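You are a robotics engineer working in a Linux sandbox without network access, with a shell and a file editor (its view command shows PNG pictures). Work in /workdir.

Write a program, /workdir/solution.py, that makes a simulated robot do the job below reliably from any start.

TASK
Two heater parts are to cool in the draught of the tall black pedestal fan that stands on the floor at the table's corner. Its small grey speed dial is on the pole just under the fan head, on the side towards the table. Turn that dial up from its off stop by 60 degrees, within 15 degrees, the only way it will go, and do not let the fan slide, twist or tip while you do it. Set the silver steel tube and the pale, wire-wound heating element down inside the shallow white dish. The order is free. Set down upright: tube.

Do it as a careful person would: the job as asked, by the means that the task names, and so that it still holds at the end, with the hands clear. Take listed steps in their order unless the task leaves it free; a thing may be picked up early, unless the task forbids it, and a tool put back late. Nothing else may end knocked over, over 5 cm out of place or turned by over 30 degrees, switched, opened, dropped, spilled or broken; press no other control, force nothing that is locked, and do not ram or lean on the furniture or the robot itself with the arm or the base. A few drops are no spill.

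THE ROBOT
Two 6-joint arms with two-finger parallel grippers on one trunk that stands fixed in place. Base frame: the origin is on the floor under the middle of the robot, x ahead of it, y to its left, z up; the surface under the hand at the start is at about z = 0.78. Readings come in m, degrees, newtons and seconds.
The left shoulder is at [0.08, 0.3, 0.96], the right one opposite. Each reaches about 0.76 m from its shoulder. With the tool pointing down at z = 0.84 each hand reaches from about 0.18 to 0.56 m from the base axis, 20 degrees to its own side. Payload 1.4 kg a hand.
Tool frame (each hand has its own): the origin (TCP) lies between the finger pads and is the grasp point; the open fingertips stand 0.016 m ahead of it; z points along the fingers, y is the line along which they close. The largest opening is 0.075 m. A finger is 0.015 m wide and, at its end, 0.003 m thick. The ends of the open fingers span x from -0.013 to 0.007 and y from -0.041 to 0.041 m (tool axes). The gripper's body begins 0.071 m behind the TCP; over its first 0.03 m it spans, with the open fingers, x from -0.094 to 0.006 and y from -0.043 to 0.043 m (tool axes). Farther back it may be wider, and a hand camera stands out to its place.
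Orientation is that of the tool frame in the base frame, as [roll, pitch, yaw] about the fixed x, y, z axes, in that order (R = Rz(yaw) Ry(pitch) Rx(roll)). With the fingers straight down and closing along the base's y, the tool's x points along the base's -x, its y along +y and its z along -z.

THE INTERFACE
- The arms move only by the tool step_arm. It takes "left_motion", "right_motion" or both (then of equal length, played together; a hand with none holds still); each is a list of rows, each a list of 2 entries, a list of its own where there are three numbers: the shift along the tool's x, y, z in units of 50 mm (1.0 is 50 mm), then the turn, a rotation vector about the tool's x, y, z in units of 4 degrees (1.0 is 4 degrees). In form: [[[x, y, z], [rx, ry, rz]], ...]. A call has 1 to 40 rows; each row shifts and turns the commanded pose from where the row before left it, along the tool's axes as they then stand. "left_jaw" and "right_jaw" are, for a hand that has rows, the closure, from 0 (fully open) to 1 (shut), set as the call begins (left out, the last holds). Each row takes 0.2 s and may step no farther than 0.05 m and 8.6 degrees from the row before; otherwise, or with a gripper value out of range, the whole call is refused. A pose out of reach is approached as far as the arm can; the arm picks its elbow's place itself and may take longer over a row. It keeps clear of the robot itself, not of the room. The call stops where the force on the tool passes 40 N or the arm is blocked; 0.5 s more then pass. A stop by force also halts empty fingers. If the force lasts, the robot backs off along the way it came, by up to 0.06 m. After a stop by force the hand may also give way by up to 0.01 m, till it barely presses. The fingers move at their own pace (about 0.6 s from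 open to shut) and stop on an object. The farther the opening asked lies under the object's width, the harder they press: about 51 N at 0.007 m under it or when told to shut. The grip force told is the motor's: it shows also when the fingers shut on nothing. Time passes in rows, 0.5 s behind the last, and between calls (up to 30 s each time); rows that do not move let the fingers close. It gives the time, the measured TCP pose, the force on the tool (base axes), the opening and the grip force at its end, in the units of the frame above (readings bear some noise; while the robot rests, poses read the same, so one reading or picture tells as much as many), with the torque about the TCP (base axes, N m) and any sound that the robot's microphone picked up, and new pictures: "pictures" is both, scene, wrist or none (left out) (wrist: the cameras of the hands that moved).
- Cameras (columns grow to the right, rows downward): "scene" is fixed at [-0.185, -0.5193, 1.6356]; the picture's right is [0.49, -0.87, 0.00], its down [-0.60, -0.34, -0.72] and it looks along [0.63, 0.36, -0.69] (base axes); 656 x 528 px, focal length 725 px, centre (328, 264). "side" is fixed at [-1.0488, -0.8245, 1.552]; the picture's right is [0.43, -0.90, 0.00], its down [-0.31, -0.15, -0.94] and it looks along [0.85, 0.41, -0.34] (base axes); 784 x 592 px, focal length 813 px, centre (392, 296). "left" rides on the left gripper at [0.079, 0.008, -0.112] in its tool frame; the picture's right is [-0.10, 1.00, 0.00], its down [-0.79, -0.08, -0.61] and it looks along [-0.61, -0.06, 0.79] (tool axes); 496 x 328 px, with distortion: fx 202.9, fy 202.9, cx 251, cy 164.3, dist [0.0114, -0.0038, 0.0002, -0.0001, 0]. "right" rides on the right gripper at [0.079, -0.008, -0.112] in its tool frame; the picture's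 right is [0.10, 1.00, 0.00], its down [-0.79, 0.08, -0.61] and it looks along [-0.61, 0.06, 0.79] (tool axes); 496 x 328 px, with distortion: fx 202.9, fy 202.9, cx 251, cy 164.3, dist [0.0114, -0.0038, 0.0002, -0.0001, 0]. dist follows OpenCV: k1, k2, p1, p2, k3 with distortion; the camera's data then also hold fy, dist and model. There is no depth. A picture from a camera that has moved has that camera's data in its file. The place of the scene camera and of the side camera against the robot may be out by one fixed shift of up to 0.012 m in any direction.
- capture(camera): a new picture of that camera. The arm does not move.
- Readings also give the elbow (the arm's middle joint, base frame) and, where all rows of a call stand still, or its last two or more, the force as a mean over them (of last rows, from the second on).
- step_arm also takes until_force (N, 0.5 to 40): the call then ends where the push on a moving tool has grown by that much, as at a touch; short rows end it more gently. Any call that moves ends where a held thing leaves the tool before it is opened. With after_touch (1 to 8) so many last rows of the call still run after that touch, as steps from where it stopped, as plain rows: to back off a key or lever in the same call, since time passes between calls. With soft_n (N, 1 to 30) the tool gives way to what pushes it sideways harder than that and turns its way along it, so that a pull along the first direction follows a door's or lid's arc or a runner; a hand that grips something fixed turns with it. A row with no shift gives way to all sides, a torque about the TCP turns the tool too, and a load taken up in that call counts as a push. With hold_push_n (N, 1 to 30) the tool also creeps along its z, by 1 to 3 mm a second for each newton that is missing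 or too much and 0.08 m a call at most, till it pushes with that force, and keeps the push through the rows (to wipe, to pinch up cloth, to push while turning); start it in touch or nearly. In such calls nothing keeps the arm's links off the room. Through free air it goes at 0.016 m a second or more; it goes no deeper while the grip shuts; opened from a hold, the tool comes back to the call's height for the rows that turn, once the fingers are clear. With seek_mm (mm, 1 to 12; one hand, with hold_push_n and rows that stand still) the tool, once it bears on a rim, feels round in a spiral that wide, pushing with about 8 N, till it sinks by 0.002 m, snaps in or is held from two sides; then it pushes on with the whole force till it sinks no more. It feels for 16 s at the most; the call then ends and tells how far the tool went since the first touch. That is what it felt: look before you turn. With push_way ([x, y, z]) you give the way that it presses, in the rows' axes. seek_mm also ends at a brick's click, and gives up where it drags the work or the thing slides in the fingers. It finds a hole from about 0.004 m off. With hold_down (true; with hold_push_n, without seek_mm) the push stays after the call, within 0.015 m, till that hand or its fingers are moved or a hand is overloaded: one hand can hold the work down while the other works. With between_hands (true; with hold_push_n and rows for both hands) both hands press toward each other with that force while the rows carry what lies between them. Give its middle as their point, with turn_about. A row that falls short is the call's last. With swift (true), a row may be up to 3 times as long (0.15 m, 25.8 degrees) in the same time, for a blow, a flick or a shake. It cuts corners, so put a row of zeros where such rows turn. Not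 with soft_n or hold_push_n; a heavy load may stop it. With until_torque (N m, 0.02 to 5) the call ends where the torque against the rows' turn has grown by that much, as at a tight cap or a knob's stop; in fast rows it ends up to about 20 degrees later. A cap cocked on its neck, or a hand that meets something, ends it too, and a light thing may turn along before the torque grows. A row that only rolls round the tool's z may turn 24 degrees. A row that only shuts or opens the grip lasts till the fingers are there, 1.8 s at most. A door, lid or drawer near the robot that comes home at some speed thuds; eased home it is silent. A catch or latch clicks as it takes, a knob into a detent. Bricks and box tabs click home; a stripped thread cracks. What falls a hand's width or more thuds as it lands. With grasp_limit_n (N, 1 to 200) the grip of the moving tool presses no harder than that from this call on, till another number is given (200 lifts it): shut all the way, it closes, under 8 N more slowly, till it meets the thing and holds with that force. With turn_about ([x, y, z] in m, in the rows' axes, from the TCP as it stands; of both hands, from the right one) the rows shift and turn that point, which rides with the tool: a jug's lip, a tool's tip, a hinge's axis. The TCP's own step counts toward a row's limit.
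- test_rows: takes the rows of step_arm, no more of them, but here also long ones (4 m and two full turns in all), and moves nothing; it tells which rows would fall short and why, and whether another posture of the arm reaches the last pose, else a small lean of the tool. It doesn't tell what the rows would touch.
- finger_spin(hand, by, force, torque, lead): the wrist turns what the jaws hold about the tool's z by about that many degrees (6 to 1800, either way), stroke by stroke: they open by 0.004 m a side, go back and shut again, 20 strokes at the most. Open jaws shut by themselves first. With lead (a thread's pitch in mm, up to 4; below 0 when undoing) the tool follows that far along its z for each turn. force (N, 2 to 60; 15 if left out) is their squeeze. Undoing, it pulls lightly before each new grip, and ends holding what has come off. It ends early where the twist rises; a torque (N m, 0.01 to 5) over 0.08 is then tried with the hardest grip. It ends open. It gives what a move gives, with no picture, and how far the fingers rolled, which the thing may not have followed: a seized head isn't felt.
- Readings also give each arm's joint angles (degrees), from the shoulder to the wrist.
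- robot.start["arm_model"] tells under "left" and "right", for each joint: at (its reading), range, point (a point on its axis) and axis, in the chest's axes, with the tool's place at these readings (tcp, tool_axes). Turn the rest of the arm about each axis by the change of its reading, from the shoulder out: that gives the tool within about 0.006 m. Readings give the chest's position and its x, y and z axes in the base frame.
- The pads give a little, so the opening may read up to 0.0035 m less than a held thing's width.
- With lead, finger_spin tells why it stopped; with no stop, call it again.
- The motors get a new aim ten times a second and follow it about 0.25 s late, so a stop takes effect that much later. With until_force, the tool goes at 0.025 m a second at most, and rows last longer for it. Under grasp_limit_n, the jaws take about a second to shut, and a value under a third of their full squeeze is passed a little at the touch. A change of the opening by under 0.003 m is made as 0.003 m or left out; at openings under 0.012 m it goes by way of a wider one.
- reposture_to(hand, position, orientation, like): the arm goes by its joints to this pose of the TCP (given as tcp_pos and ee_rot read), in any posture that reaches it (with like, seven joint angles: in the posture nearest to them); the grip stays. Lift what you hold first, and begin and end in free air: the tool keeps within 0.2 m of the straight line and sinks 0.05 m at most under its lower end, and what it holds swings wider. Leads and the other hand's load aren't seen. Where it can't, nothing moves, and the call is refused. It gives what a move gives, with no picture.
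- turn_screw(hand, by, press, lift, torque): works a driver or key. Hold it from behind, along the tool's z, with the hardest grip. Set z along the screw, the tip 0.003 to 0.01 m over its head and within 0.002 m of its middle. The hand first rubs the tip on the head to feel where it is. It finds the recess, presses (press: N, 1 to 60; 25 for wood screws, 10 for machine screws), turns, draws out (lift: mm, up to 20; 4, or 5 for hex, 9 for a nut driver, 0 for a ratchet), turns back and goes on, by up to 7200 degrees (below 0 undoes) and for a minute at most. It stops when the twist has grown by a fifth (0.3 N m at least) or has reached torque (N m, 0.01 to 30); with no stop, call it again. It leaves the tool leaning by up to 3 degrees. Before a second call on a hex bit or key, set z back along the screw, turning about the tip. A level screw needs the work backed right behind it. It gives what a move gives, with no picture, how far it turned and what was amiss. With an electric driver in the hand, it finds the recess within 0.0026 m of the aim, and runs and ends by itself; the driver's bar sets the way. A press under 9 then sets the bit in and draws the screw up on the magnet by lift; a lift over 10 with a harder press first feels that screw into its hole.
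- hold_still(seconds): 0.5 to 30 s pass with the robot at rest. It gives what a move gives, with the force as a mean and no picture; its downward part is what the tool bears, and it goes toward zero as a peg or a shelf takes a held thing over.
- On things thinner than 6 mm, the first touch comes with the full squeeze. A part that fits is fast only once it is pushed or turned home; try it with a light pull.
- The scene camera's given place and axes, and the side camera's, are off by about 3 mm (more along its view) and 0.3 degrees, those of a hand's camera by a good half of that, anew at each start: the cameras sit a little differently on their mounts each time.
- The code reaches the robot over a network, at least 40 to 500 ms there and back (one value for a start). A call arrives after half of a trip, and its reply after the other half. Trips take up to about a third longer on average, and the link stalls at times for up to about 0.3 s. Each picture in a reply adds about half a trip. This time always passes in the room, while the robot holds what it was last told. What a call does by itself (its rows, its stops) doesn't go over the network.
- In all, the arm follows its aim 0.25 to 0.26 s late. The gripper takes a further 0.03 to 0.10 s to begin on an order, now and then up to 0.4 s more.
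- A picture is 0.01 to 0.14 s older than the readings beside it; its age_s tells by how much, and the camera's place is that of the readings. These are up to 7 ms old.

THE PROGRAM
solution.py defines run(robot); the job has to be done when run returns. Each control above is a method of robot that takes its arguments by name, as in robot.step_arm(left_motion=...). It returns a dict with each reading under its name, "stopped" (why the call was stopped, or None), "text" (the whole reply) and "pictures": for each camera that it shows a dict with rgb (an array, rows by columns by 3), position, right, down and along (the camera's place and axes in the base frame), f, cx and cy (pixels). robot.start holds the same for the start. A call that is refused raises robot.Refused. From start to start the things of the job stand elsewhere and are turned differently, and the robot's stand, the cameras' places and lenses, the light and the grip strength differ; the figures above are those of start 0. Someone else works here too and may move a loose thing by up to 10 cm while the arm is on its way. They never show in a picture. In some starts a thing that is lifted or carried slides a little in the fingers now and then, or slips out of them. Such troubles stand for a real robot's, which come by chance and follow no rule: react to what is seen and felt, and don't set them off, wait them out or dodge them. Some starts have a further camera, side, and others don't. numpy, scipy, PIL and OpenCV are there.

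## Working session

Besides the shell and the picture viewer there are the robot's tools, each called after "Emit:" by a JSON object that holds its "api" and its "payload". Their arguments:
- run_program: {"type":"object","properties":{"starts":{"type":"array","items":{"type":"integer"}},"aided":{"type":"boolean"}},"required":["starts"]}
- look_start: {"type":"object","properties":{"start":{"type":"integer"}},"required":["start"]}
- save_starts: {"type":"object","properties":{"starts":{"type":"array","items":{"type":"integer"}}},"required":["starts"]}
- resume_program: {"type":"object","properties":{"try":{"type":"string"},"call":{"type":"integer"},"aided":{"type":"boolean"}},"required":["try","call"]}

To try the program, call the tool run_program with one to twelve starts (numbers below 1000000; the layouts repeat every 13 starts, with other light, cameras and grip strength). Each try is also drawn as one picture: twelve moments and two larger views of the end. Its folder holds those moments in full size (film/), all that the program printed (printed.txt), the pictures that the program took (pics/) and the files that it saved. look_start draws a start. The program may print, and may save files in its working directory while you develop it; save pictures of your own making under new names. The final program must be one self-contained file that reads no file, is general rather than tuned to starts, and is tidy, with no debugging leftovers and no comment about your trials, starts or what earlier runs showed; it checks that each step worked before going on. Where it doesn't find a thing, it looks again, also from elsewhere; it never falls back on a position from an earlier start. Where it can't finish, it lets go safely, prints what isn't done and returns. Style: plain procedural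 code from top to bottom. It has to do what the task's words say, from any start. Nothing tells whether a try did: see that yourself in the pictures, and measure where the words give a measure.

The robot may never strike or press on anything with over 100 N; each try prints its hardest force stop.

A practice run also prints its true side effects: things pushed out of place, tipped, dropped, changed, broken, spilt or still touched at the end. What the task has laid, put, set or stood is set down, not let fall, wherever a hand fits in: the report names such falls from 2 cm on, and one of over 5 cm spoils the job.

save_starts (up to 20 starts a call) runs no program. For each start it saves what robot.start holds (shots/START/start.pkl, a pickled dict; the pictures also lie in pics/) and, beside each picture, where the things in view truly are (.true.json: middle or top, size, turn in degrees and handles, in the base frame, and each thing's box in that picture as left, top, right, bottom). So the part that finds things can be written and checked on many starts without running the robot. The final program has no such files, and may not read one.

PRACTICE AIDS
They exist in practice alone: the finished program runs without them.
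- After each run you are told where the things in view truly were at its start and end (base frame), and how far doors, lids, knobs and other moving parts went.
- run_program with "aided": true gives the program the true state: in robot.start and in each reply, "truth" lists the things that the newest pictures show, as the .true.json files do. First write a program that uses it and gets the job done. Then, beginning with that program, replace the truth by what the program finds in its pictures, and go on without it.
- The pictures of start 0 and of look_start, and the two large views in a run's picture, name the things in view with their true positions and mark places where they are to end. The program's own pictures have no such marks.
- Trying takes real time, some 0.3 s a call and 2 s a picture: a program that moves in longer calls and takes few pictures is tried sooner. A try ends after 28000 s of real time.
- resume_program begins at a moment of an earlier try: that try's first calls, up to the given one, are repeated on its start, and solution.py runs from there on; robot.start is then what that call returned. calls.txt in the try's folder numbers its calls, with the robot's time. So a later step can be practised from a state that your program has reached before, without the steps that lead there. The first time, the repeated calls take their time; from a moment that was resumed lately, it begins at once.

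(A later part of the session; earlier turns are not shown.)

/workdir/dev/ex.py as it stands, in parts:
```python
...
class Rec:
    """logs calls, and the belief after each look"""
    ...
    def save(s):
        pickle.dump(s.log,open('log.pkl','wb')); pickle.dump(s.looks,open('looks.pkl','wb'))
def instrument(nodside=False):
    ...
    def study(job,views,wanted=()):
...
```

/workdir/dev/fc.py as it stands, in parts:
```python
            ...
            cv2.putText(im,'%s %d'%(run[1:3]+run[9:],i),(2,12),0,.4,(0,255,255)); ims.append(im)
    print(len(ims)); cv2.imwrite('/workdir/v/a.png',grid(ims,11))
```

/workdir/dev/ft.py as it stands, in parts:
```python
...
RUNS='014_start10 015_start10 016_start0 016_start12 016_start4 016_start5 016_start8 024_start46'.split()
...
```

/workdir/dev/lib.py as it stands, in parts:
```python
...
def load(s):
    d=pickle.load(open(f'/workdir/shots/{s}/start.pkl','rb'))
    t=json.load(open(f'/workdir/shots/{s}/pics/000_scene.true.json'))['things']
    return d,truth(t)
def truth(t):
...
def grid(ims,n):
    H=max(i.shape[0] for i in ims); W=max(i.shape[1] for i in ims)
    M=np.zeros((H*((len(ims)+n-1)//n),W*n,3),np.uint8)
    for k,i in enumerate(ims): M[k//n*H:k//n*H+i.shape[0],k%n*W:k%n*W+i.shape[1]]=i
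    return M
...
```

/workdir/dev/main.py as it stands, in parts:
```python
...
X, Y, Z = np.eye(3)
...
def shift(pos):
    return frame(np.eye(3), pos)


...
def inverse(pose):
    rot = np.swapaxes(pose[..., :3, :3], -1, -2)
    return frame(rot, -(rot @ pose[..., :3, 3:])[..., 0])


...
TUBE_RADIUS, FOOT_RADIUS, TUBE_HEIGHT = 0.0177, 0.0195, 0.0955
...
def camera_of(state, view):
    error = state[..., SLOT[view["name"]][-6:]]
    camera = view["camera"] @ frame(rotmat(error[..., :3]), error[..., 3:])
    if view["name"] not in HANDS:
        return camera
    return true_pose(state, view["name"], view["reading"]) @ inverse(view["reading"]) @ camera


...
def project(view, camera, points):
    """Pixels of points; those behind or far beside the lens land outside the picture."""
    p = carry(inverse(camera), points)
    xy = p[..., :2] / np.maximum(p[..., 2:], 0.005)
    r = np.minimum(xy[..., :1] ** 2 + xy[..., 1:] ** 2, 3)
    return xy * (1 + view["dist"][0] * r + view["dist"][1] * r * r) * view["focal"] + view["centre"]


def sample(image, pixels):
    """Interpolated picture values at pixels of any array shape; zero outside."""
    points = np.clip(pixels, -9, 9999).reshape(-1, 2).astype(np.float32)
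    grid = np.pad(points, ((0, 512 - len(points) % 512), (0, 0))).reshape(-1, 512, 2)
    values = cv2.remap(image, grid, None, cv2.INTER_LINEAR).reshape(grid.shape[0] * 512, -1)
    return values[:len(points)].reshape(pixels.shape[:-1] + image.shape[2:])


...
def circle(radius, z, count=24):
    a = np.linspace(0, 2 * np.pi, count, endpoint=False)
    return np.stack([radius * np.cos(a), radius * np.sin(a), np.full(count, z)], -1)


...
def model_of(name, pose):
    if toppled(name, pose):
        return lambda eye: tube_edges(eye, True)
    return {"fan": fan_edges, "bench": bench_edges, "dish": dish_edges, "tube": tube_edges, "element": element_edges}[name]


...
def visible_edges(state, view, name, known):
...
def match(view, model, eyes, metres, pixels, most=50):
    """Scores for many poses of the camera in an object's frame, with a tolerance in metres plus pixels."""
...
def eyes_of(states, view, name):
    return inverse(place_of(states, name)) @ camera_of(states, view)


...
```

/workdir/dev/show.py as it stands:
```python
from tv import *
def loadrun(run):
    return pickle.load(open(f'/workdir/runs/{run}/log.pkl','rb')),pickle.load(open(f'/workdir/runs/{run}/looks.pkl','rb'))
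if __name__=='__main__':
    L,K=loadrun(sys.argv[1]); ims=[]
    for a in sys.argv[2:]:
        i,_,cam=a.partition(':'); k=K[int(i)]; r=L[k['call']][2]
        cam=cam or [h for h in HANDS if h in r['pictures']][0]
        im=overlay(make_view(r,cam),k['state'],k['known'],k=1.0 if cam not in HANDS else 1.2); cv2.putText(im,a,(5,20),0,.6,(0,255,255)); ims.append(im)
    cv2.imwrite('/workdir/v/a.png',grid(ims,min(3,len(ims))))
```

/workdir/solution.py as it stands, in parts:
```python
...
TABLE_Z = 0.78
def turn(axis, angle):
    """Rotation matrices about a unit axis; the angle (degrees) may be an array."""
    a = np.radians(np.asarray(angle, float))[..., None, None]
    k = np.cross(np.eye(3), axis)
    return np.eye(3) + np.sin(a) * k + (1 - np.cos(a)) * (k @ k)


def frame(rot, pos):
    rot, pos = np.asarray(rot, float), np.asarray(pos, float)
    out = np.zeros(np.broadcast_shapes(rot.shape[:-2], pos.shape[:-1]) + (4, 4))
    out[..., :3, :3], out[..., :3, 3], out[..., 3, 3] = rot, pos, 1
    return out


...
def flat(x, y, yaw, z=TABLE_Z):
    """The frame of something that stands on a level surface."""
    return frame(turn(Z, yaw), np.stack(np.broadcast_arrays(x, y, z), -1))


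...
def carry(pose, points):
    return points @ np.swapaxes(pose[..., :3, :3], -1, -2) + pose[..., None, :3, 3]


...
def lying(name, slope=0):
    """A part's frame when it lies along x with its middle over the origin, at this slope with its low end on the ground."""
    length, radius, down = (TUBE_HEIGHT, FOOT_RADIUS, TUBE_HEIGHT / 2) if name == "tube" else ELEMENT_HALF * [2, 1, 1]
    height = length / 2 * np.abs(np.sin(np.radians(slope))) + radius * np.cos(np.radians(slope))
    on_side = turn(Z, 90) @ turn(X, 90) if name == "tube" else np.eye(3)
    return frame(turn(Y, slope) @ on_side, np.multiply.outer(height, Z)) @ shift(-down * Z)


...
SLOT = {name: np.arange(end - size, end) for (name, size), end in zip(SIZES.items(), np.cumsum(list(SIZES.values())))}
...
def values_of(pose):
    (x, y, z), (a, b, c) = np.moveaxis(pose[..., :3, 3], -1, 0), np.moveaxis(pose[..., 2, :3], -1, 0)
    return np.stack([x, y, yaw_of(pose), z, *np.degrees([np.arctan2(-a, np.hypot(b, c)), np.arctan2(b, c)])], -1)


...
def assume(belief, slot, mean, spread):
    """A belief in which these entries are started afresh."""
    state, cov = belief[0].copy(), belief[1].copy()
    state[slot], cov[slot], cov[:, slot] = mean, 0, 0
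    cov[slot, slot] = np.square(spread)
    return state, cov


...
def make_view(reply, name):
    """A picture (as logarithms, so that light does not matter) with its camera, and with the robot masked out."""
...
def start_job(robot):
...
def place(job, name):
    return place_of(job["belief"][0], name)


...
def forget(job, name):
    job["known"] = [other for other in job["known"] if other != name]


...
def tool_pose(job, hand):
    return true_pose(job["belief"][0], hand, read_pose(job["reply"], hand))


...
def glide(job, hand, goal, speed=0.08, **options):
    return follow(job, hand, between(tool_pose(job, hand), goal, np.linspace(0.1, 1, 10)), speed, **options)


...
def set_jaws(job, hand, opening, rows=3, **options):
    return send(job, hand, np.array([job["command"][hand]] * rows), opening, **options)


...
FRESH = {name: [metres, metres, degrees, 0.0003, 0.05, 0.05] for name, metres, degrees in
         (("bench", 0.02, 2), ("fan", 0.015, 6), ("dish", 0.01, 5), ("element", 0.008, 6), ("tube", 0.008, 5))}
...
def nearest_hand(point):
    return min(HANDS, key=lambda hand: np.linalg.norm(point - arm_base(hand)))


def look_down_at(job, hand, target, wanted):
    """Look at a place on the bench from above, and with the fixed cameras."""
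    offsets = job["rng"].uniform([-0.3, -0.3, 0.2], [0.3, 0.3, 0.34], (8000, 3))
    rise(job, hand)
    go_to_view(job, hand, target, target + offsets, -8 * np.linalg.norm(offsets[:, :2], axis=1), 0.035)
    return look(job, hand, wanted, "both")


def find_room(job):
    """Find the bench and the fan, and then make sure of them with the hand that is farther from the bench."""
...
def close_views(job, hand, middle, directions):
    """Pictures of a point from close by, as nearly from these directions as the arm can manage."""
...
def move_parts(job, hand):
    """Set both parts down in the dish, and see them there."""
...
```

```bash
cd /workdir/dev; cat ex.py; cat lib.py | head -60; ls /workdir/runs/022_start46 /workdir/runs/021_start38; for s in 38 41; do grep -n "dropped" /workdir/runs/021_start$s/debug.txt | cut -c1-160; grep -n "^plan\|^roll" /workdir/runs/021_start$s/debug.txt | cut -c1-100; done
```

```text
import sys; sys.path.insert(0,'/workdir/dev')
from tv import *
import traceback
class Rec:
    """logs calls, and the belief after each look"""
    def __init__(s,robot):
        s.r=robot; s.start=robot.start; s.Refused=robot.Refused; s.log=[('start',{},robot.start)]; s.looks=[]
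    def __getattr__(s,n):
        f=getattr(s.r,n)
        def g(**k):
            r=f(**k); s.log.append((n,k,r)); return r
        return g
    def save(s):
        pickle.dump(s.log,open('log.pkl','wb')); pickle.dump(s.looks,open('looks.pkl','wb'))
def instrument(nodside=False):
    study0=main.study
    def study(job,views,wanted=()):
        R=job['robot']; before={k:v for k,v in job.items() if k not in('robot','reply')}; before=pickle.loads(pickle.dumps(before))
        out=study0(job,views,wanted); st=job['belief'][0]
        R.looks.append(dict(call=len(R.log)-1,before=before,state=st,known=list(job['known']),held=job['held'],wanted=list(wanted),seen=out))
        T=truth(job['reply'].get('truth',[])); s=''
        for k in THINGS:
            if k in T and k in job['known']:
                c=carry(place(job,k),np.array([[0,0,{'tube':.0475,'element':.0155,'dish':.017}[k]]]))[0]
                s+=' %s %s'%(k[:2],((c-T[k]['centre'])*1000).round().astype(int).tolist())
        debug('LOOK',len(R.looks)-1,'call',len(R.log)-1,'t',job['reply']['t'],'seen',[n[:2] for n in out],s)
        return out
    main.study=study
def resume_job(robot,run,look):
    """robot: Rec. job as it was after the given look of an earlier try (resume at that look's call)"""
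    L=pickle.load(open(f'/workdir/runs/{run}/log.pkl','rb')); k=pickle.load(open(f'/workdir/runs/{run}/looks.pkl','rb'))[look]
    now=robot.start; robot.start=L[0][2]; job=start_job(robot); job.update(k['before']); job['reply']=now
    robot.log=[L[0],('resume',{},now)]
    return job,k
def inject_drop(job,share_tube=0.7):
    """rehearsal only: open the jaws once in the middle of a carry"""
    rng=np.random.default_rng(int(job['reply']['pictures']['right']['rgb'].sum())%100000)
    todo={'name':'tube' if rng.random()<share_tube else 'element','f':rng.uniform(.15,1.1)}
    follow0=main.follow
    def follow(job,hand,poses,speed=0.1,**o):
        if job['held']==todo['name'] and job['held'] and len(poses)>=30:
            todo['name']=None; i=int(min(todo['f'],1)*len(poses)); debug('INJECT',job['held'],todo['f'])
            follow0(job,hand,poses[:max(i-3,1)],speed)
            follow0(job,hand,poses[max(i-3,1):i+4],speed,opening=0.058); set_jaws(job,hand,0,4); return 'dropped'
        return follow0(job,hand,poses,speed,**o)
    main.follow=follow
import pickle, json, numpy as np, cv2
def load(s):
    d=pickle.load(open(f'/workdir/shots/{s}/start.pkl','rb'))
    t=json.load(open(f'/workdir/shots/{s}/pics/000_scene.true.json'))['things']
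    return d,truth(t)
def truth(t):
    T={}
    for x in t:
        n=x['name']
        if 'dial' in n: T['dial']=x
        elif 'element' in n: T['element']=x
        elif 'tube' in n: T['tube']=x
        elif 'dish' in n and 'centre' in x: T['dish']=x
    return T
def Rz(a):
    c,s=np.cos(a),np.sin(a); return np.array([[c,-s,0],[s,c,0],[0,0,1.]])
def room2base(T):
    a=T['dial']['axis']; ang=np.round(np.degrees(np.arctan2(a[1],a[0]))/15)*15-120
    R=Rz(np.radians(ang)); t=np.array(T['dial']['centre'])-R@np.array([0.623,0.11,0.955])
    return R,t
def camR(p): return np.array([p['right'],p['down'],p['along']],float)
def proj(p,P):
    q=(np.asarray(P,float)-np.array(p['position']))@camR(p).T
    x=q[...,0]/q[...,2]; y=q[...,1]/q[...,2]
    if 'dist' in p:
        k1,k2,p1,p2,k3=p['dist']; r=x*x+y*y; g=1+k1*r+k2*r*r+k3*r**3
        x,y=x*g+2*p1*x*y+p2*(r+2*x*x),y*g+p1*(r+2*y*y)+2*p2*x*y
    return np.stack([p['f']*x+p['cx'],p.get('fy',p['f'])*y+p['cy']],-1)
def ray(p,uv):
    uv=np.asarray(uv,float); x=(uv[...,0]-p['cx'])/p['f']; y=(uv[...,1]-p['cy'])/p.get('fy',p['f'])
    if 'dist' in p:
        k1,k2=p['dist'][:2]; x0,y0=x,y
        for _ in range(4):
            r=x*x+y*y; g=1+k1*r+k2*r*r; x,y=x0/g,y0/g
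    d=np.stack([x,y,np.ones_like(x)],-1)@camR(p); return d/np.linalg.norm(d,axis=-1,keepdims=True)
def onz(p,uv,z):
    d=ray(p,uv); o=np.array(p['position']); return o+d*((z-o[2])/d[...,2])[...,None]
def tri(rays):
    A=np.zeros((3,3));b=np.zeros(3)
    for o,d in rays:
        M=np.eye(3)-np.outer(d,d); A+=M; b+=M@o
    x=np.linalg.solve(A,b); return x,[round(float(np.linalg.norm(np.cross(x-o,d))),4) for o,d in rays]
def draw(im,p,P,col=(0,255,255),k=1,closed=False,off=(0,0)):
    P=np.asarray(P,float)
    z=(P-np.array(p['position']))@np.array(p['along'])
    uv=(proj(p,P)-np.array(off)+0.5)*k-0.5
    n=len(P)
    for i in range(n if closed else n-1):
        j=(i+1)%n
        if z[i]>0.02 and z[j]>0.02 and np.abs(uv[[i,j]]).max()<2e4:
            cv2.line(im,tuple(np.round(uv[i]*16).astype(int).tolist()),tuple(np.round(uv[j]*16).astype(int).tolist()),col,1,cv2.LINE_AA,4)
def gam(im,g=0.6): return (255*(im/255.)**g).astype(np.uint8)
def grid(ims,n):
    H=max(i.shape[0] for i in ims); W=max(i.shape[1] for i in ims)
    M=np.zeros((H*((len(ims)+n-1)//n),W*n,3),np.uint8)
    for k,i in enumerate(ims): M[k//n*H:k//n*H+i.shape[0],k%n*W:k%n*W+i.shape[1]]=i
    return M
n0=np.array([0.5,-0.8660254,0]); u0=np.array([0.8660254,0.5,0]); zz=np.array([0,0,1.])
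def circ(c,a,b,r,N=48):
    t=np.linspace(0,2*np.pi,N+1)[:,None]; return c+r*(np.cos(t)*a+np.sin(t)*b)
/workdir/runs/021_start38:
calls.txt
debug.txt
film
film.png
log.pkl
looks.pkl
pics
printed.txt
solution.py

/workdir/runs/022_start46:
calls.txt
film
film.png
pics
printed.txt
solution.py
33:dropped t 82.0 stopped in row 8 (right hand): the held thing left the tool; the commanded pose is now the measured one F [-3.3, 0.5, 0.0] w 0.0 44.9 
22:plan [('element', 'dish'), ('tube', 'dish')] 3.86 1.28 [[0.74, -1.0, -0.02, 0.31, -0.0, -0.47, 0.
23:plan [('tube', 'dish'), ('element', 'dish')] 1.22 0.62 [[0.97, 0.59, 0.28, 0.67, -0.06, -0.71, -0
40:plan [('element', 'dish'), ('tube', 'dish')] 4.03 1.42 [[0.72, -0.55, -0.13, -0.47, 0.05, -0.48, 
41:plan [('tube', 'dish'), ('element', 'dish')] 1.24 0.69 [[0.86, 0.31, -0.19, 0.68, 0.54, -0.26, -0
68:plan [('element', 'dish')] 1.03 0.58 [[0.7, -0.83, -0.28, -0.52, 0.0, -0.49, 0.04]]
49:dropped t 120.3 stopped in row 8 (right hand): the held thing left the tool; the commanded pose is now the measured one F [-0.1, -0.4, -0.3] w 0.012 0.1 
21:plan [('element', 'dish'), ('tube', 'dish')] 0.7 0.79 [[0.38, -0.2, 0.74, -0.33, -0.0, 0.29, -0.2
22:plan [('tube', 'dish'), ('element', 'dish')] 0.98 0.75 [[0.52, 0.06, -0.01, 0.71, -0.52, -0.64, -
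38:plan [('element', 'dish'), ('tube', 'dish')] 1.18 0.84 [[-0.22, 0.53, -0.52, 0.2, 0.16, -0.15, -0
39:plan [('tube', 'dish'), ('element', 'dish')] 1.62 0.94 [[0.75, -0.01, -0.66, -0.75, 0.66, 0.46, 0
59:plan [('element', 'dish'), ('tube', 'dish')] 1.25 0.81 [[-0.23, 0.53, 0.73, -0.19, 0.25, -0.9, -0
60:plan [('tube', 'dish'), ('element', 'dish')] 2.5 0.87 [[0.75, 0.41, -0.55, -0.72, -0.74, 0.2, 0.2
89:plan [('tube', 'dish')] 0.26 0.52 [[0.71, 0.12, -0.63, 0.71, -0.6, 0.04, -0.01]]
```

```bash
cd /workdir/dev; cat > solution_lying.py <<'E'
import sys; sys.path.insert(0,'/workdir/dev')
from ex import *
class Stop(Exception): pass
def run(robot):
    """rehearsal only: let the tube topple, then photograph it from many places"""
    robot=Rec(robot); instrument(); job=start_job(robot)
    rng=np.random.default_rng(int(job['reply']['pictures']['right']['rgb'].sum())%100000); f=rng.uniform(.1,1.2)
    follow0=main.follow
    def follow(job,hand,poses,speed=0.1,**o):
        if job['held']=='tube' and len(poses)==25:
            i=int(np.clip(f*25,2,25)); follow0(job,hand,poses[:i],speed)
            main.follow=follow0
            a=rng.uniform(0,6.28); now=tool_pose(job,hand)
            glide(job,hand,frame(turn(np.array([np.cos(a),np.sin(a),0]),24)@now[:3,:3],now[:3,3]-.005*Z))
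            set_jaws(job,hand,.065,4); set_jaws(job,hand,0 if rng.random()<.5 else .063,4); raise Stop
        return follow0(job,hand,poses,speed,**o)
    main.follow=follow
    try:
        find_room(job); hand=nearest_hand(carry(place(job,'bench'),np.array([[0.3,-0.18,0]]))[0])
        try: move_parts(job,hand)
        except Stop:
            job['held']=None; forget(job,'tube'); job['fallen'].add('tube'); tr=None
            target=tool_pose(job,hand)[:3,3]*[1,1,0]+TABLE_Z*Z
            for n in range(5):
                look_down_at(job,hand,target,['dish','element'])
                tr=truth(job['reply'].get('truth',[])).get('tube',tr)
                if tr and n: target=np.r_[tr['centre'][:2]+rng.normal(size=2)*.03,TABLE_Z]
                if tr and (tr['centre'][2]<.7 or tr.get('tilt',0)<20): return
            P=flat(*tr['centre'][:2],tr['yaw']+90,tr['centre'][2]-.0195)@lying('tube')
            for n in range(2):
                job['belief']=assume(job['belief'],SLOT['tube'],values_of(P),FRESH['tube']); job['known']=job['known']+['tube']
                d=turn(Z,rng.uniform(-30,30))@(P[:3,1]+np.outer([1.0,-1.0,.2,-.2],P[:3,2])).T
                views=close_views(job,hand,np.array([tr['centre']])+np.r_[rng.normal(size=2)*.01,0],d.T)
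                forget(job,'tube'); main.study(job,views,[])
            print(tr)
    except Exception: traceback.print_exc(file=sys.stdout)
    finally: robot.save()
E
cp solution_lying.py ../solution.py
```

```text
(no output)
```

Emit:
{"api": "run_program", "payload": {"starts": [13,14,15,16,17,18,19,20,21,22,23,24], "aided": true}}

```text
start 13: the program ran to its end; ended at 271 s after 79 calls; force stops 0; side effects: tube sample tipped; tube sample was dropped, not set down; sample heater tube was let fall 8 cm into its place; picture: runs/025_start13/film.png
truly, at the start (base frame, m): second line fan speed dial middle [0.623, 0.11, 0.955], turned to 0.0 degrees (shut 0.0, open 180.0); returned heating element middle [0.329, -0.287, 0.795], turned 2.0 degrees; counting dish top [0.539, -0.433, 0.784], turned 97.0 degrees; sample heater tube middle [0.292, -0.361, 0.827], turned 96.0 degrees; counting dish middle [0.539, -0.433, 0.797], turned 97.0 degrees
truly, at the end (base frame, m): second line fan speed dial middle [0.623, 0.11, 0.955], turned to 0.0 degrees (shut 0.0, open 180.0); returned heating element middle [0.519, -0.429, 0.799], turned 83.0 degrees; counting dish top [0.537, -0.434, 0.784], turned 97.0 degrees; sample heater tube middle [0.578, -0.489, 0.82], turned -36.0 degrees; counting dish middle [0.537, -0.434, 0.797], turned 97.0 degrees; second line fan head middle [0.691, -0.007, 1.17], turned to 0.1 degrees (shut -12.0, open 16.0)
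truly, parts that move: second line fan speed dial turns from 0 (shut) to 180 (open) degrees: 0 at the start, 0 to 0 on the way, 0 at the end; second line fan head turns from -12 (shut) to 16 (open) degrees: 0.1 at the start, 0.1 to 0.1 on the way, 0.1 at the end
{'name': 'sample heater tube', 'centre': [0.579, -0.49, 0.82], 'size': [0.039, 0.037, 0.095], 'yaw': -36.0, 'tilt': 68, 'foot_top_z': [0.783, 0.857]}

start 14: the program ran to its end; ended at 342 s after 98 calls; force stops 0; side effects: tube sample tipped; tube sample was dropped, not set down; sample heater tube was let fall 7 cm into its place; picture: runs/025_start14/film.png
truly, at the start (base frame, m): second line fan speed dial middle [0.573, 0.01, 0.955], turned to 0.0 degrees (shut 0.0, open 180.0); returned heating element middle [0.319, -0.424, 0.795], turned 7.0 degrees; counting dish top [0.752, -0.483, 0.784], turned 166.0 degrees; sample heater tube middle [0.421, -0.545, 0.827], turned -158.0 degrees; counting dish middle [0.752, -0.483, 0.797], turned 166.0 degrees
truly, at the end (base frame, m): second line fan speed dial middle [0.573, 0.01, 0.955], turned to 0.0 degrees (shut 0.0, open 180.0); returned heating element middle [0.736, -0.504, 0.799], turned -22.0 degrees; counting dish top [0.753, -0.483, 0.784], turned 166.0 degrees; sample heater tube middle [0.538, -0.52, 0.799], turned -141.0 degrees; counting dish middle [0.753, -0.483, 0.797], turned 166.0 degrees
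truly, parts that move: second line fan speed dial turns from 0 (shut) to 180 (open) degrees: 0 at the start, 0 to 0 on the way, 0 at the end; second line fan rotor turns from 0 (shut) to 360 (open) degrees: -0 at the start, -0 to -0 on the way, -0 at the end; second line fan head turns from -12 (shut) to 16 (open) degrees: 0.1 at the start, 0.1 to 0.1 on the way, 0.1 at the end
{'name': 'sample heater tube', 'centre': [0.538, -0.52, 0.799], 'size': [0.039, 0.037, 0.095], 'yaw': -141.0, 'tilt': 90, 'foot_top_z': [0.772, 0.825]}

start 15: the program ran to its end; ended at 225 s after 73 calls; force stops 0; side effects: tube sample tipped; tube sample was dropped, not set down; sample heater tube was let fall 9 cm into its place; picture: runs/025_start15/film.png
truly, at the start (base frame, m): second line fan speed dial middle [0.573, 0.11, 0.955], turned to 0.0 degrees (shut 0.0, open 180.0); returned heating element middle [0.354, -0.353, 0.795], turned 135.0 degrees; counting dish top [0.599, -0.406, 0.784], turned -97.0 degrees; sample heater tube middle [0.459, -0.402, 0.827], turned -125.0 degrees; counting dish middle [0.599, -0.406, 0.797], turned -97.0 degrees
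truly, at the end (base frame, m): second line fan speed dial middle [0.573, 0.11, 0.955], turned to 0.0 degrees (shut 0.0, open 180.0); returned heating element middle [0.594, -0.43, 0.799], turned 135.0 degrees; counting dish top [0.599, -0.406, 0.784], turned -97.0 degrees; sample heater tube middle [0.592, -0.373, 0.803], turned 47.0 degrees; counting dish middle [0.599, -0.406, 0.797], turned -97.0 degrees; second line fan rotor middle [0.65, -0.023, 1.17], turned to -0.0 degrees (shut 0.0, open 360.0); second line fan head middle [0.641, -0.007, 1.17], turned to 0.1 degrees (shut -12.0, open 16.0)
truly, parts that move: second line fan speed dial turns from 0 (shut) to 180 (open) degrees: 0 at the start, 0 to 0 on the way, 0 at the end; second line fan rotor turns from 0 (shut) to 360 (open) degrees: -0 at the start, -0 to -0 on the way, -0 at the end; second line fan head turns from -12 (shut) to 16 (open) degrees: 0.1 at the start, 0.1 to 0.1 on the way, 0.1 at the end
{'name': 'sample heater tube', 'centre': [0.592, -0.373, 0.803], 'size': [0.039, 0.037, 0.095], 'yaw': 47.0, 'tilt': 90, 'foot_top_z': [0.778, 0.827]}

start 16: the program ran to its end; ended at 251 s after 75 calls; force stops 0; side effects: tube sample tipped; tube sample was dropped, not set down; picture: runs/025_start16/film.png
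truly, at the start (base frame, m): second line fan speed dial middle [0.623, 0.16, 0.955], turned to 0.0 degrees (shut 0.0, open 180.0); returned heating element middle [0.313, -0.29, 0.795], turned -155.0 degrees; counting dish top [0.57, -0.314, 0.784], turned 52.0 degrees; sample heater tube middle [0.41, -0.373, 0.827], turned -169.0 degrees; counting dish middle [0.57, -0.314, 0.797], turned 52.0 degrees
truly, at the end (base frame, m): second line fan speed dial middle [0.623, 0.16, 0.955], turned to 0.0 degrees (shut 0.0, open 180.0); returned heating element middle [0.579, -0.297, 0.799], turned -163.0 degrees; counting dish top [0.57, -0.314, 0.784], turned 52.0 degrees; sample heater tube middle [0.405, -0.408, 0.799], turned -154.0 degrees; counting dish middle [0.57, -0.314, 0.797], turned 52.0 degrees
truly, parts that move: second line fan speed dial turns from 0 (shut) to 180 (open) degrees: 0 at the start, 0 to 0 on the way, 0 at the end; second line fan rotor turns from 0 (shut) to 360 (open) degrees: -0 at the start, -0 to -0 on the way, -0 at the end
{'name': 'sample heater tube', 'centre': [0.467, -0.435, 0.799], 'size': [0.039, 0.037, 0.095], 'yaw': -164.0, 'tilt': 90, 'foot_top_z': [0.78, 0.817]}

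start 17: the program ran to its end; ended at 252 s after 73 calls; force stops 0; side effects: tube sample tipped; sample heater tube was let fall 4 cm into its place; picture: runs/025_start17/film.png
truly, at the start (base frame, m): second line fan speed dial middle [0.623, 0.06, 0.955], turned to 0.0 degrees (shut 0.0, open 180.0); returned heating element middle [0.613, -0.339, 0.795], turned -10.0 degrees; counting dish top [0.672, -0.492, 0.784], turned -92.0 degrees; sample heater tube middle [0.441, -0.475, 0.827], turned 76.0 degrees; counting dish middle [0.672, -0.492, 0.797], turned -92.0 degrees
truly, at the end (base frame, m): second line fan speed dial middle [0.623, 0.06, 0.955], turned to 0.0 degrees (shut 0.0, open 180.0); returned heating element middle [0.677, -0.469, 0.799], turned -35.0 degrees; counting dish top [0.672, -0.492, 0.784], turned -92.0 degrees; sample heater tube middle [0.57, -0.527, 0.819], turned 102.0 degrees; counting dish middle [0.672, -0.492, 0.797], turned -92.0 degrees
truly, parts that move: second line fan speed dial turns from 0 (shut) to 180 (open) degrees: 0 at the start, 0 to 0 on the way, 0 at the end; second line fan rotor turns from 0 (shut) to 360 (open) degrees: -0 at the start, -0 to -0 on the way, -0 at the end; second line fan head turns from -12 (shut) to 16 (open) degrees: 0.1 at the start, 0.1 to 0.1 on the way, 0.1 at the end
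{'name': 'sample heater tube', 'centre': [0.57, -0.527, 0.819], 'size': [0.039, 0.037, 0.095], 'yaw': 102.0, 'tilt': 62, 'foot_top_z': [0.773, 0.865]}

start 18: the program ran to its end; ended at 561 s after 149 calls; force stops 0; side effects: tube sample was dropped, not set down; sample heater tube was let fall 5 cm into its place; picture: runs/025_start18/film.png
truly, at the start (base frame, m): second line fan speed dial middle [0.773, 0.31, 0.955], turned to 0.0 degrees (shut 0.0, open 180.0); returned heating element middle [0.595, -0.252, 0.795], turned 42.0 degrees; counting dish top [0.755, -0.187, 0.784], turned -105.0 degrees; sample heater tube middle [0.451, -0.307, 0.827], turned -74.0 degrees; counting dish middle [0.755, -0.187, 0.797], turned -105.0 degrees
truly, at the end (base frame, m): second line fan speed dial middle [0.773, 0.31, 0.955], turned to 0.0 degrees (shut 0.0, open 180.0); returned heating element middle [0.752, -0.218, 0.799], turned 1.0 degrees; counting dish top [0.755, -0.187, 0.784], turned -105.0 degrees; sample heater tube middle [0.636, -0.208, 0.827], turned -30.0 degrees; counting dish middle [0.755, -0.187, 0.797], turned -105.0 degrees; second line fan head middle [0.841, 0.193, 1.17], turned to 0.1 degrees (shut -12.0, open 16.0)
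truly, parts that move: second line fan speed dial turns from 0 (shut) to 180 (open) degrees: 0 at the start, 0 to 0 on the way, 0 at the end; second line fan head turns from -12 (shut) to 16 (open) degrees: 0.1 at the start, 0.1 to 0.1 on the way, 0.1 at the end; second line fan rotor turns from 0 (shut) to 360 (open) degrees: -0 at the start, -0 to -0 on the way, -0 at the end

start 19: the program ran to its end; ended at 257 s after 75 calls; force stops 0; side effects: tube sample tipped; tube sample was dropped, not set down; sample heater tube was let fall 9 cm into its place; picture: runs/025_start19/film.png
truly, at the start (base frame, m): second line fan speed dial middle [0.624, -0.469, 0.955], turned to 0.0 degrees (shut 0.0, open 180.0); returned heating element middle [0.189, -0.627, 0.795], turned 18.0 degrees; counting dish top [0.339, -0.817, 0.784], turned -134.0 degrees; sample heater tube middle [0.134, -0.554, 0.827], turned -130.0 degrees; counting dish middle [0.339, -0.817, 0.797], turned -134.0 degrees
truly, at the end (base frame, m): second line fan speed dial middle [0.624, -0.469, 0.955], turned to 0.0 degrees (shut 0.0, open 180.0); returned heating element middle [0.323, -0.841, 0.799], turned -44.0 degrees; counting dish top [0.339, -0.817, 0.784], turned -134.0 degrees; sample heater tube middle [0.191, -0.807, 0.799], turned -166.0 degrees; counting dish middle [0.339, -0.817, 0.797], turned -134.0 degrees
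truly, parts that move: second line fan speed dial turns from 0 (shut) to 180 (open) degrees: 0 at the start, 0 to 0 on the way, 0 at the end; second line fan rotor turns from 0 (shut) to 360 (open) degrees: -0 at the start, -0 to -0 on the way, -0 at the end; second line fan head turns from -12 (shut) to 16 (open) degrees: 0.1 at the start, 0.1 to 0.1 on the way, 0.1 at the end
{'name': 'sample heater tube', 'centre': [0.191, -0.807, 0.799], 'size': [0.039, 0.037, 0.095], 'yaw': -166.0, 'tilt': 90, 'foot_top_z': [0.774, 0.823]}

start 20: the program ran to its end; ended at 243 s after 77 calls; force stops 0; side effects: tube sample tipped; tube sample was dropped, not set down; sample heater tube was let fall 7 cm into its place; picture: runs/025_start20/film.png
truly, at the start (base frame, m): second line fan speed dial middle [0.723, 0.16, 0.955], turned to 0.0 degrees (shut 0.0, open 180.0); returned heating element middle [0.564, -0.289, 0.795], turned 65.0 degrees; counting dish top [0.752, -0.4, 0.784], turned 34.0 degrees; sample heater tube middle [0.477, -0.392, 0.827], turned -32.0 degrees; counting dish middle [0.752, -0.4, 0.797], turned 34.0 degrees
truly, at the end (base frame, m): second line fan speed dial middle [0.723, 0.16, 0.955], turned to 0.0 degrees (shut 0.0, open 180.0); returned heating element middle [0.743, -0.413, 0.799], turned -13.0 degrees; counting dish top [0.752, -0.4, 0.784], turned 34.0 degrees; sample heater tube middle [0.616, -0.35, 0.815], turned 17.0 degrees; counting dish middle [0.752, -0.4, 0.797], turned 34.0 degrees
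truly, parts that move: second line fan speed dial turns from 0 (shut) to 180 (open) degrees: 0 at the start, 0 to 0 on the way, 0 at the end; second line fan rotor turns from 0 (shut) to 360 (open) degrees: -0 at the start, -0 to -0 on the way, -0 at the end
{'name': 'sample heater tube', 'centre': [0.616, -0.35, 0.815], 'size': [0.039, 0.037, 0.095], 'yaw': 17.0, 'tilt': 67, 'foot_top_z': [0.773, 0.858]}

start 21: the program ran to its end; ended at 224 s after 74 calls; force stops 0; side effects: tube sample tipped; tube sample was dropped, not set down; sample heater tube was let fall 10 cm into its place; picture: runs/025_start21/film.png
truly, at the start (base frame, m): second line fan speed dial middle [0.673, 0.16, 0.955], turned to 0.0 degrees (shut 0.0, open 180.0); returned heating element middle [0.357, -0.251, 0.795], turned -175.0 degrees; counting dish top [0.61, -0.414, 0.784], turned 179.0 degrees; sample heater tube middle [0.386, -0.435, 0.827], turned -140.0 degrees; counting dish middle [0.61, -0.414, 0.797], turned 179.0 degrees
truly, at the end (base frame, m): second line fan speed dial middle [0.673, 0.16, 0.955], turned to 0.0 degrees (shut 0.0, open 180.0); returned heating element middle [0.603, -0.401, 0.799], turned 161.0 degrees; counting dish top [0.61, -0.414, 0.784], turned 179.0 degrees; sample heater tube middle [0.416, -0.404, 0.799], turned -143.0 degrees; counting dish middle [0.61, -0.414, 0.797], turned 179.0 degrees
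truly, parts that move: second line fan speed dial turns from 0 (shut) to 180 (open) degrees: 0 at the start, 0 to 0 on the way, 0 at the end
{'name': 'sample heater tube', 'centre': [0.416, -0.404, 0.799], 'size': [0.039, 0.037, 0.095], 'yaw': -143.0, 'tilt': 90, 'foot_top_z': [0.772, 0.825]}

start 22: the program ran to its end; ended at 237 s after 74 calls; force stops 0; side effects: tube sample tipped; sample heater tube was let fall 5 cm into its place; picture: runs/025_start22/film.png
truly, at the start (base frame, m): second line fan speed dial middle [0.623, 0.06, 0.955], turned to 0.0 degrees (shut 0.0, open 180.0); returned heating element middle [0.436, -0.337, 0.795], turned 13.0 degrees; counting dish top [0.619, -0.423, 0.784], turned -120.0 degrees; sample heater tube middle [0.472, -0.46, 0.827], turned 127.0 degrees; counting dish middle [0.619, -0.423, 0.797], turned -120.0 degrees
truly, at the end (base frame, m): second line fan speed dial middle [0.623, 0.06, 0.955], turned to 0.0 degrees (shut 0.0, open 180.0); returned heating element middle [0.635, -0.399, 0.799], turned -31.0 degrees; counting dish top [0.619, -0.423, 0.784], turned -120.0 degrees; sample heater tube middle [0.584, -0.449, 0.803], turned 61.0 degrees; counting dish middle [0.619, -0.423, 0.797], turned -120.0 degrees
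truly, parts that move: second line fan speed dial turns from 0 (shut) to 180 (open) degrees: 0 at the start, 0 to 0 on the way, 0 at the end; second line fan rotor turns from 0 (shut) to 360 (open) degrees: -0 at the start, -0 to -0 on the way, -0 at the end; second line fan head turns from -12 (shut) to 16 (open) degrees: 0.1 at the start, 0.1 to 0.1 on the way, 0.1 at the end
{'name': 'sample heater tube', 'centre': [0.584, -0.449, 0.803], 'size': [0.039, 0.037, 0.095], 'yaw': 61.0, 'tilt': 90, 'foot_top_z': [0.776, 0.829]}

start 23: the program ran to its end; ended at 260 s after 74 calls; force stops 0; side effects: tube sample tipped; tube sample was dropped, not set down; sample heater tube was let fall 10 cm into its place; picture: runs/025_start23/film.png
truly, at the start (base frame, m): second line fan speed dial middle [0.623, 0.16, 0.955], turned to 0.0 degrees (shut 0.0, open 180.0); returned heating element middle [0.348, -0.253, 0.795], turned 82.0 degrees; counting dish top [0.553, -0.425, 0.784], turned 8.0 degrees; sample heater tube middle [0.517, -0.268, 0.827], turned -56.0 degrees; counting dish middle [0.553, -0.425, 0.797], turned 8.0 degrees
truly, at the end (base frame, m): second line fan speed dial middle [0.623, 0.16, 0.955], turned to 0.0 degrees (shut 0.0, open 180.0); returned heating element middle [0.577, -0.422, 0.799], turned -36.0 degrees; counting dish top [0.553, -0.425, 0.784], turned 8.0 degrees; sample heater tube middle [0.575, -0.285, 0.799], turned -56.0 degrees; counting dish middle [0.553, -0.425, 0.797], turned 8.0 degrees
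truly, parts that move: second line fan speed dial turns from 0 (shut) to 180 (open) degrees: 0 at the start, 0 to 0 on the way, 0 at the end; second line fan rotor turns from 0 (shut) to 360 (open) degrees: -0 at the start, -0 to -0 on the way, -0 at the end; second line fan head turns from -12 (shut) to 16 (open) degrees: 0.1 at the start, 0.1 to 0.1 on the way, 0.1 at the end
{'name': 'sample heater tube', 'centre': [0.575, -0.285, 0.799], 'size': [0.039, 0.037, 0.095], 'yaw': -56.0, 'tilt': 90, 'foot_top_z': [0.772, 0.825]}

start 24: the program ran to its end; ended at 247 s after 79 calls; force stops 0; side effects: tube sample tipped; tube sample was dropped, not set down; sample heater tube was let fall 7 cm into its place; picture: runs/025_start24/film.png
truly, at the start (base frame, m): second line fan speed dial middle [0.623, 0.06, 0.955], turned to 0.0 degrees (shut 0.0, open 180.0); returned heating element middle [0.436, -0.466, 0.795], turned 31.0 degrees; counting dish top [0.655, -0.44, 0.784], turned 7.0 degrees; sample heater tube middle [0.315, -0.493, 0.827], turned 134.0 degrees; counting dish middle [0.655, -0.44, 0.797], turned 7.0 degrees
truly, at the end (base frame, m): second line fan speed dial middle [0.623, 0.06, 0.955], turned to 0.0 degrees (shut 0.0, open 180.0); returned heating element middle [0.672, -0.436, 0.799], turned -29.0 degrees; counting dish top [0.655, -0.44, 0.784], turned 7.0 degrees; sample heater tube middle [0.282, -0.564, 0.799], turned 143.0 degrees
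truly, parts that move: second line fan speed dial turns from 0 (shut) to 180 (open) degrees: 0 at the start, 0 to 0 on the way, 0 at the end; second line fan rotor turns from 0 (shut) to 360 (open) degrees: -0 at the start, -0 to -0 on the way, -0 at the end
{'name': 'sample heater tube', 'centre': [0.282, -0.564, 0.799], 'size': [0.039, 0.037, 0.095], 'yaw': 143.0, 'tilt': 90, 'foot_top_z': [0.78, 0.817]}
```

```bash
cd /workdir/dev; cp ../final_022.py ../solution.py; cat > ld.py <<'E'
"""lying-tube dataset: list of (label, job-before, [(reply, cam)], true centre, truth entry, state after)"""
from ft import *
import os
def slim(r,n):
    return {**{k:v for k,v in r.items() if k not in('pictures','truth','text')},'pictures':{n:r['pictures'][n]}},n
def gather():
    out=[]
    for run in RUNS+['025_start%d'%s for s in range(13,25)]:
        L,K=loadrun(run); last=0; tr=None; rows=[]
        for i,k in enumerate(K):
            calls=[c for c in range(last+1,k['call']+1) if L[c][2].get('pictures')]; last=k['call']
            r=L[k['call']][2]; T=truth(r.get('truth',[]))
            if run.startswith('024'): tr={'centre':[.661,-.552,.804],'tilt':84,'yaw':-8} if i<27 else None
            elif 'tube' in T: tr=T['tube']
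            b=k['before']
            if tr is None or 'tube' not in b.get('fallen',()) or k['held']=='tube' or 'tube' in b['known'] or not calls: continue
            if not run.startswith('025') and 'tube' not in k['wanted']: continue
            if tr['centre'][2]<.7 or tr.get('tilt',0)<20: continue
            if len(r['pictures'])>1: calls=calls[-1:]
            close=len(r['pictures'])==1
            rows.append(dict(run=run,i=i,close=close,job=b,pics=[slim(L[c][2],n) for c in calls for n in L[c][2]['pictures']],tr=tr,state=k['state'],known=[n for n in k['known'] if n!='tube']))
        far=[r for r in rows if not r['close']]; cl=[r for r in rows if r['close']]
        keep=lambda l,n: [l[j] for j in sorted(set(np.linspace(0,len(l)-1,n).round().astype(int)))] if l else []
        rows=keep(far,5)+keep(cl,8 if run.startswith('024') else 3); out+=sorted(rows,key=lambda r:r['i']); print(run,len(rows))
    pickle.dump(out,open('lying.pkl','wb'))
def views_of(c): return [make_view(r,n) for r,n in c['pics']]
def label(c): return c['run'][1:3]+'_'+c['run'][9:]+':%d'%c['i']+'e'*c['close']
if __name__=='__main__': gather()
E
python ld.py; ls -la lying.pkl
```

```text
014_start10 8
015_start10 3
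016_start0 4
016_start12 8
016_start4 0
016_start5 8
016_start8 3
024_start46 13
025_start13 7
025_start14 7
025_start15 7
025_start16 7
025_start17 7
025_start18 0
025_start19 7
025_start20 7
025_start21 7
025_start22 7
025_start23 7
025_start24 7
-rw-r--r-- 1 agent agent 210456306 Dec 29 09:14 lying.pkl
```

```bash
cd /workdir/dev; cat > ld2.py <<'E'
from ld import *
C=pickle.load(open('lying.pkl','rb'))
def pose_at(tr,az):
    P=flat(0,0,az,0)@lying('tube',90-tr['tilt']); c=carry(P,TUBE_HEIGHT/2*Z[None])[0]
    return shift(np.array(tr['centre'])-c)@P
groups={}
for c in C: groups.setdefault((c['run'],c['tr']['tilt']<88 and c['tr']['tilt']//5),[]).append(c)
ims=[]
for (run,lean),G in groups.items():
    if lean:
        azs=np.arange(0,360,3); tot=0
        for c in G:
            for v in views_of(c):
                P=np.array([pose_at(c['tr'],a) for a in azs]); tot=tot+match(v,model_of('tube',P[0]),inverse(P)@camera_of(c['state'],v),0,2,90)
        az=azs[np.argmax(tot)]; print(run,G[0]['tr'],az)
    for c in G: c['P']=pose_at(c['tr'],az if lean else c['tr']['yaw']+90)
    if not run.startswith('025') and not lean: continue
    n=0
    for c in [G[0],G[len(G)//2],G[-2],G[-1]] if len(G)>1 else G:
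        st=c['state'].copy(); P=c['P']; st[SLOT['tube']]=values_of(P)
        for v in views_of(c)[:3]:
            p=project(v,camera_of(st,v),carry(P,TUBE_HEIGHT/2*Z[None]))[0]
            if sample(v['free'],p[None])[0]<.5 or n>=10: continue
            r=int(v['focal'][0]*.075/np.linalg.norm(camera_of(st,v)[:3,3]-P[:3,3]))
            im=gam(np.clip(np.exp(v['image'])-10,0,255)[:,:,::-1],0.8); kk=70/r
            M=np.array([[kk,0,70-kk*p[0]],[0,kk,70-kk*p[1]]]); im=cv2.warpAffine(im,M,(140,140),flags=cv2.INTER_CUBIC)
            e=visible_edges(st,v,'tube',c['known'])
            for a in project(v,eyes_of(st,v,'tube'),e[::2,:3]): cv2.circle(im,(M@np.r_[a,1]).round().astype(int).tolist(),1,(0,0,255),-1)
            cv2.putText(im,label(c),(2,12),0,.4,(0,255,255)); ims.append(im); n+=1
pickle.dump(C,open('lying.pkl','wb')); cv2.imwrite('/workdir/v/a.png',grid(ims,13))
E
python ld2.py
```

```text
016_start0 {'name': 'sample heater tube', 'centre': [0.536, -0.383, 0.82], 'size': [0.039, 0.037, 0.095], 'yaw': 22.0, 'tilt': 67, 'foot_top_z': [0.781, 0.859]} 291
024_start46 {'centre': [0.661, -0.552, 0.804], 'tilt': 84, 'yaw': -8} 90
025_start13 {'name': 'sample heater tube', 'centre': [0.579, -0.49, 0.82], 'size': [0.039, 0.037, 0.095], 'yaw': -36.0, 'tilt': 68, 'foot_top_z': [0.783, 0.857]} 147
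025_start17 {'name': 'sample heater tube', 'centre': [0.57, -0.527, 0.819], 'size': [0.039, 0.037, 0.095], 'yaw': 102.0, 'tilt': 62, 'foot_top_z': [0.773, 0.865]} 168
025_start20 {'name': 'sample heater tube', 'centre': [0.616, -0.35, 0.815], 'size': [0.039, 0.037, 0.095], 'yaw': 17.0, 'tilt': 67, 'foot_top_z': [0.773, 0.858]} 123
```

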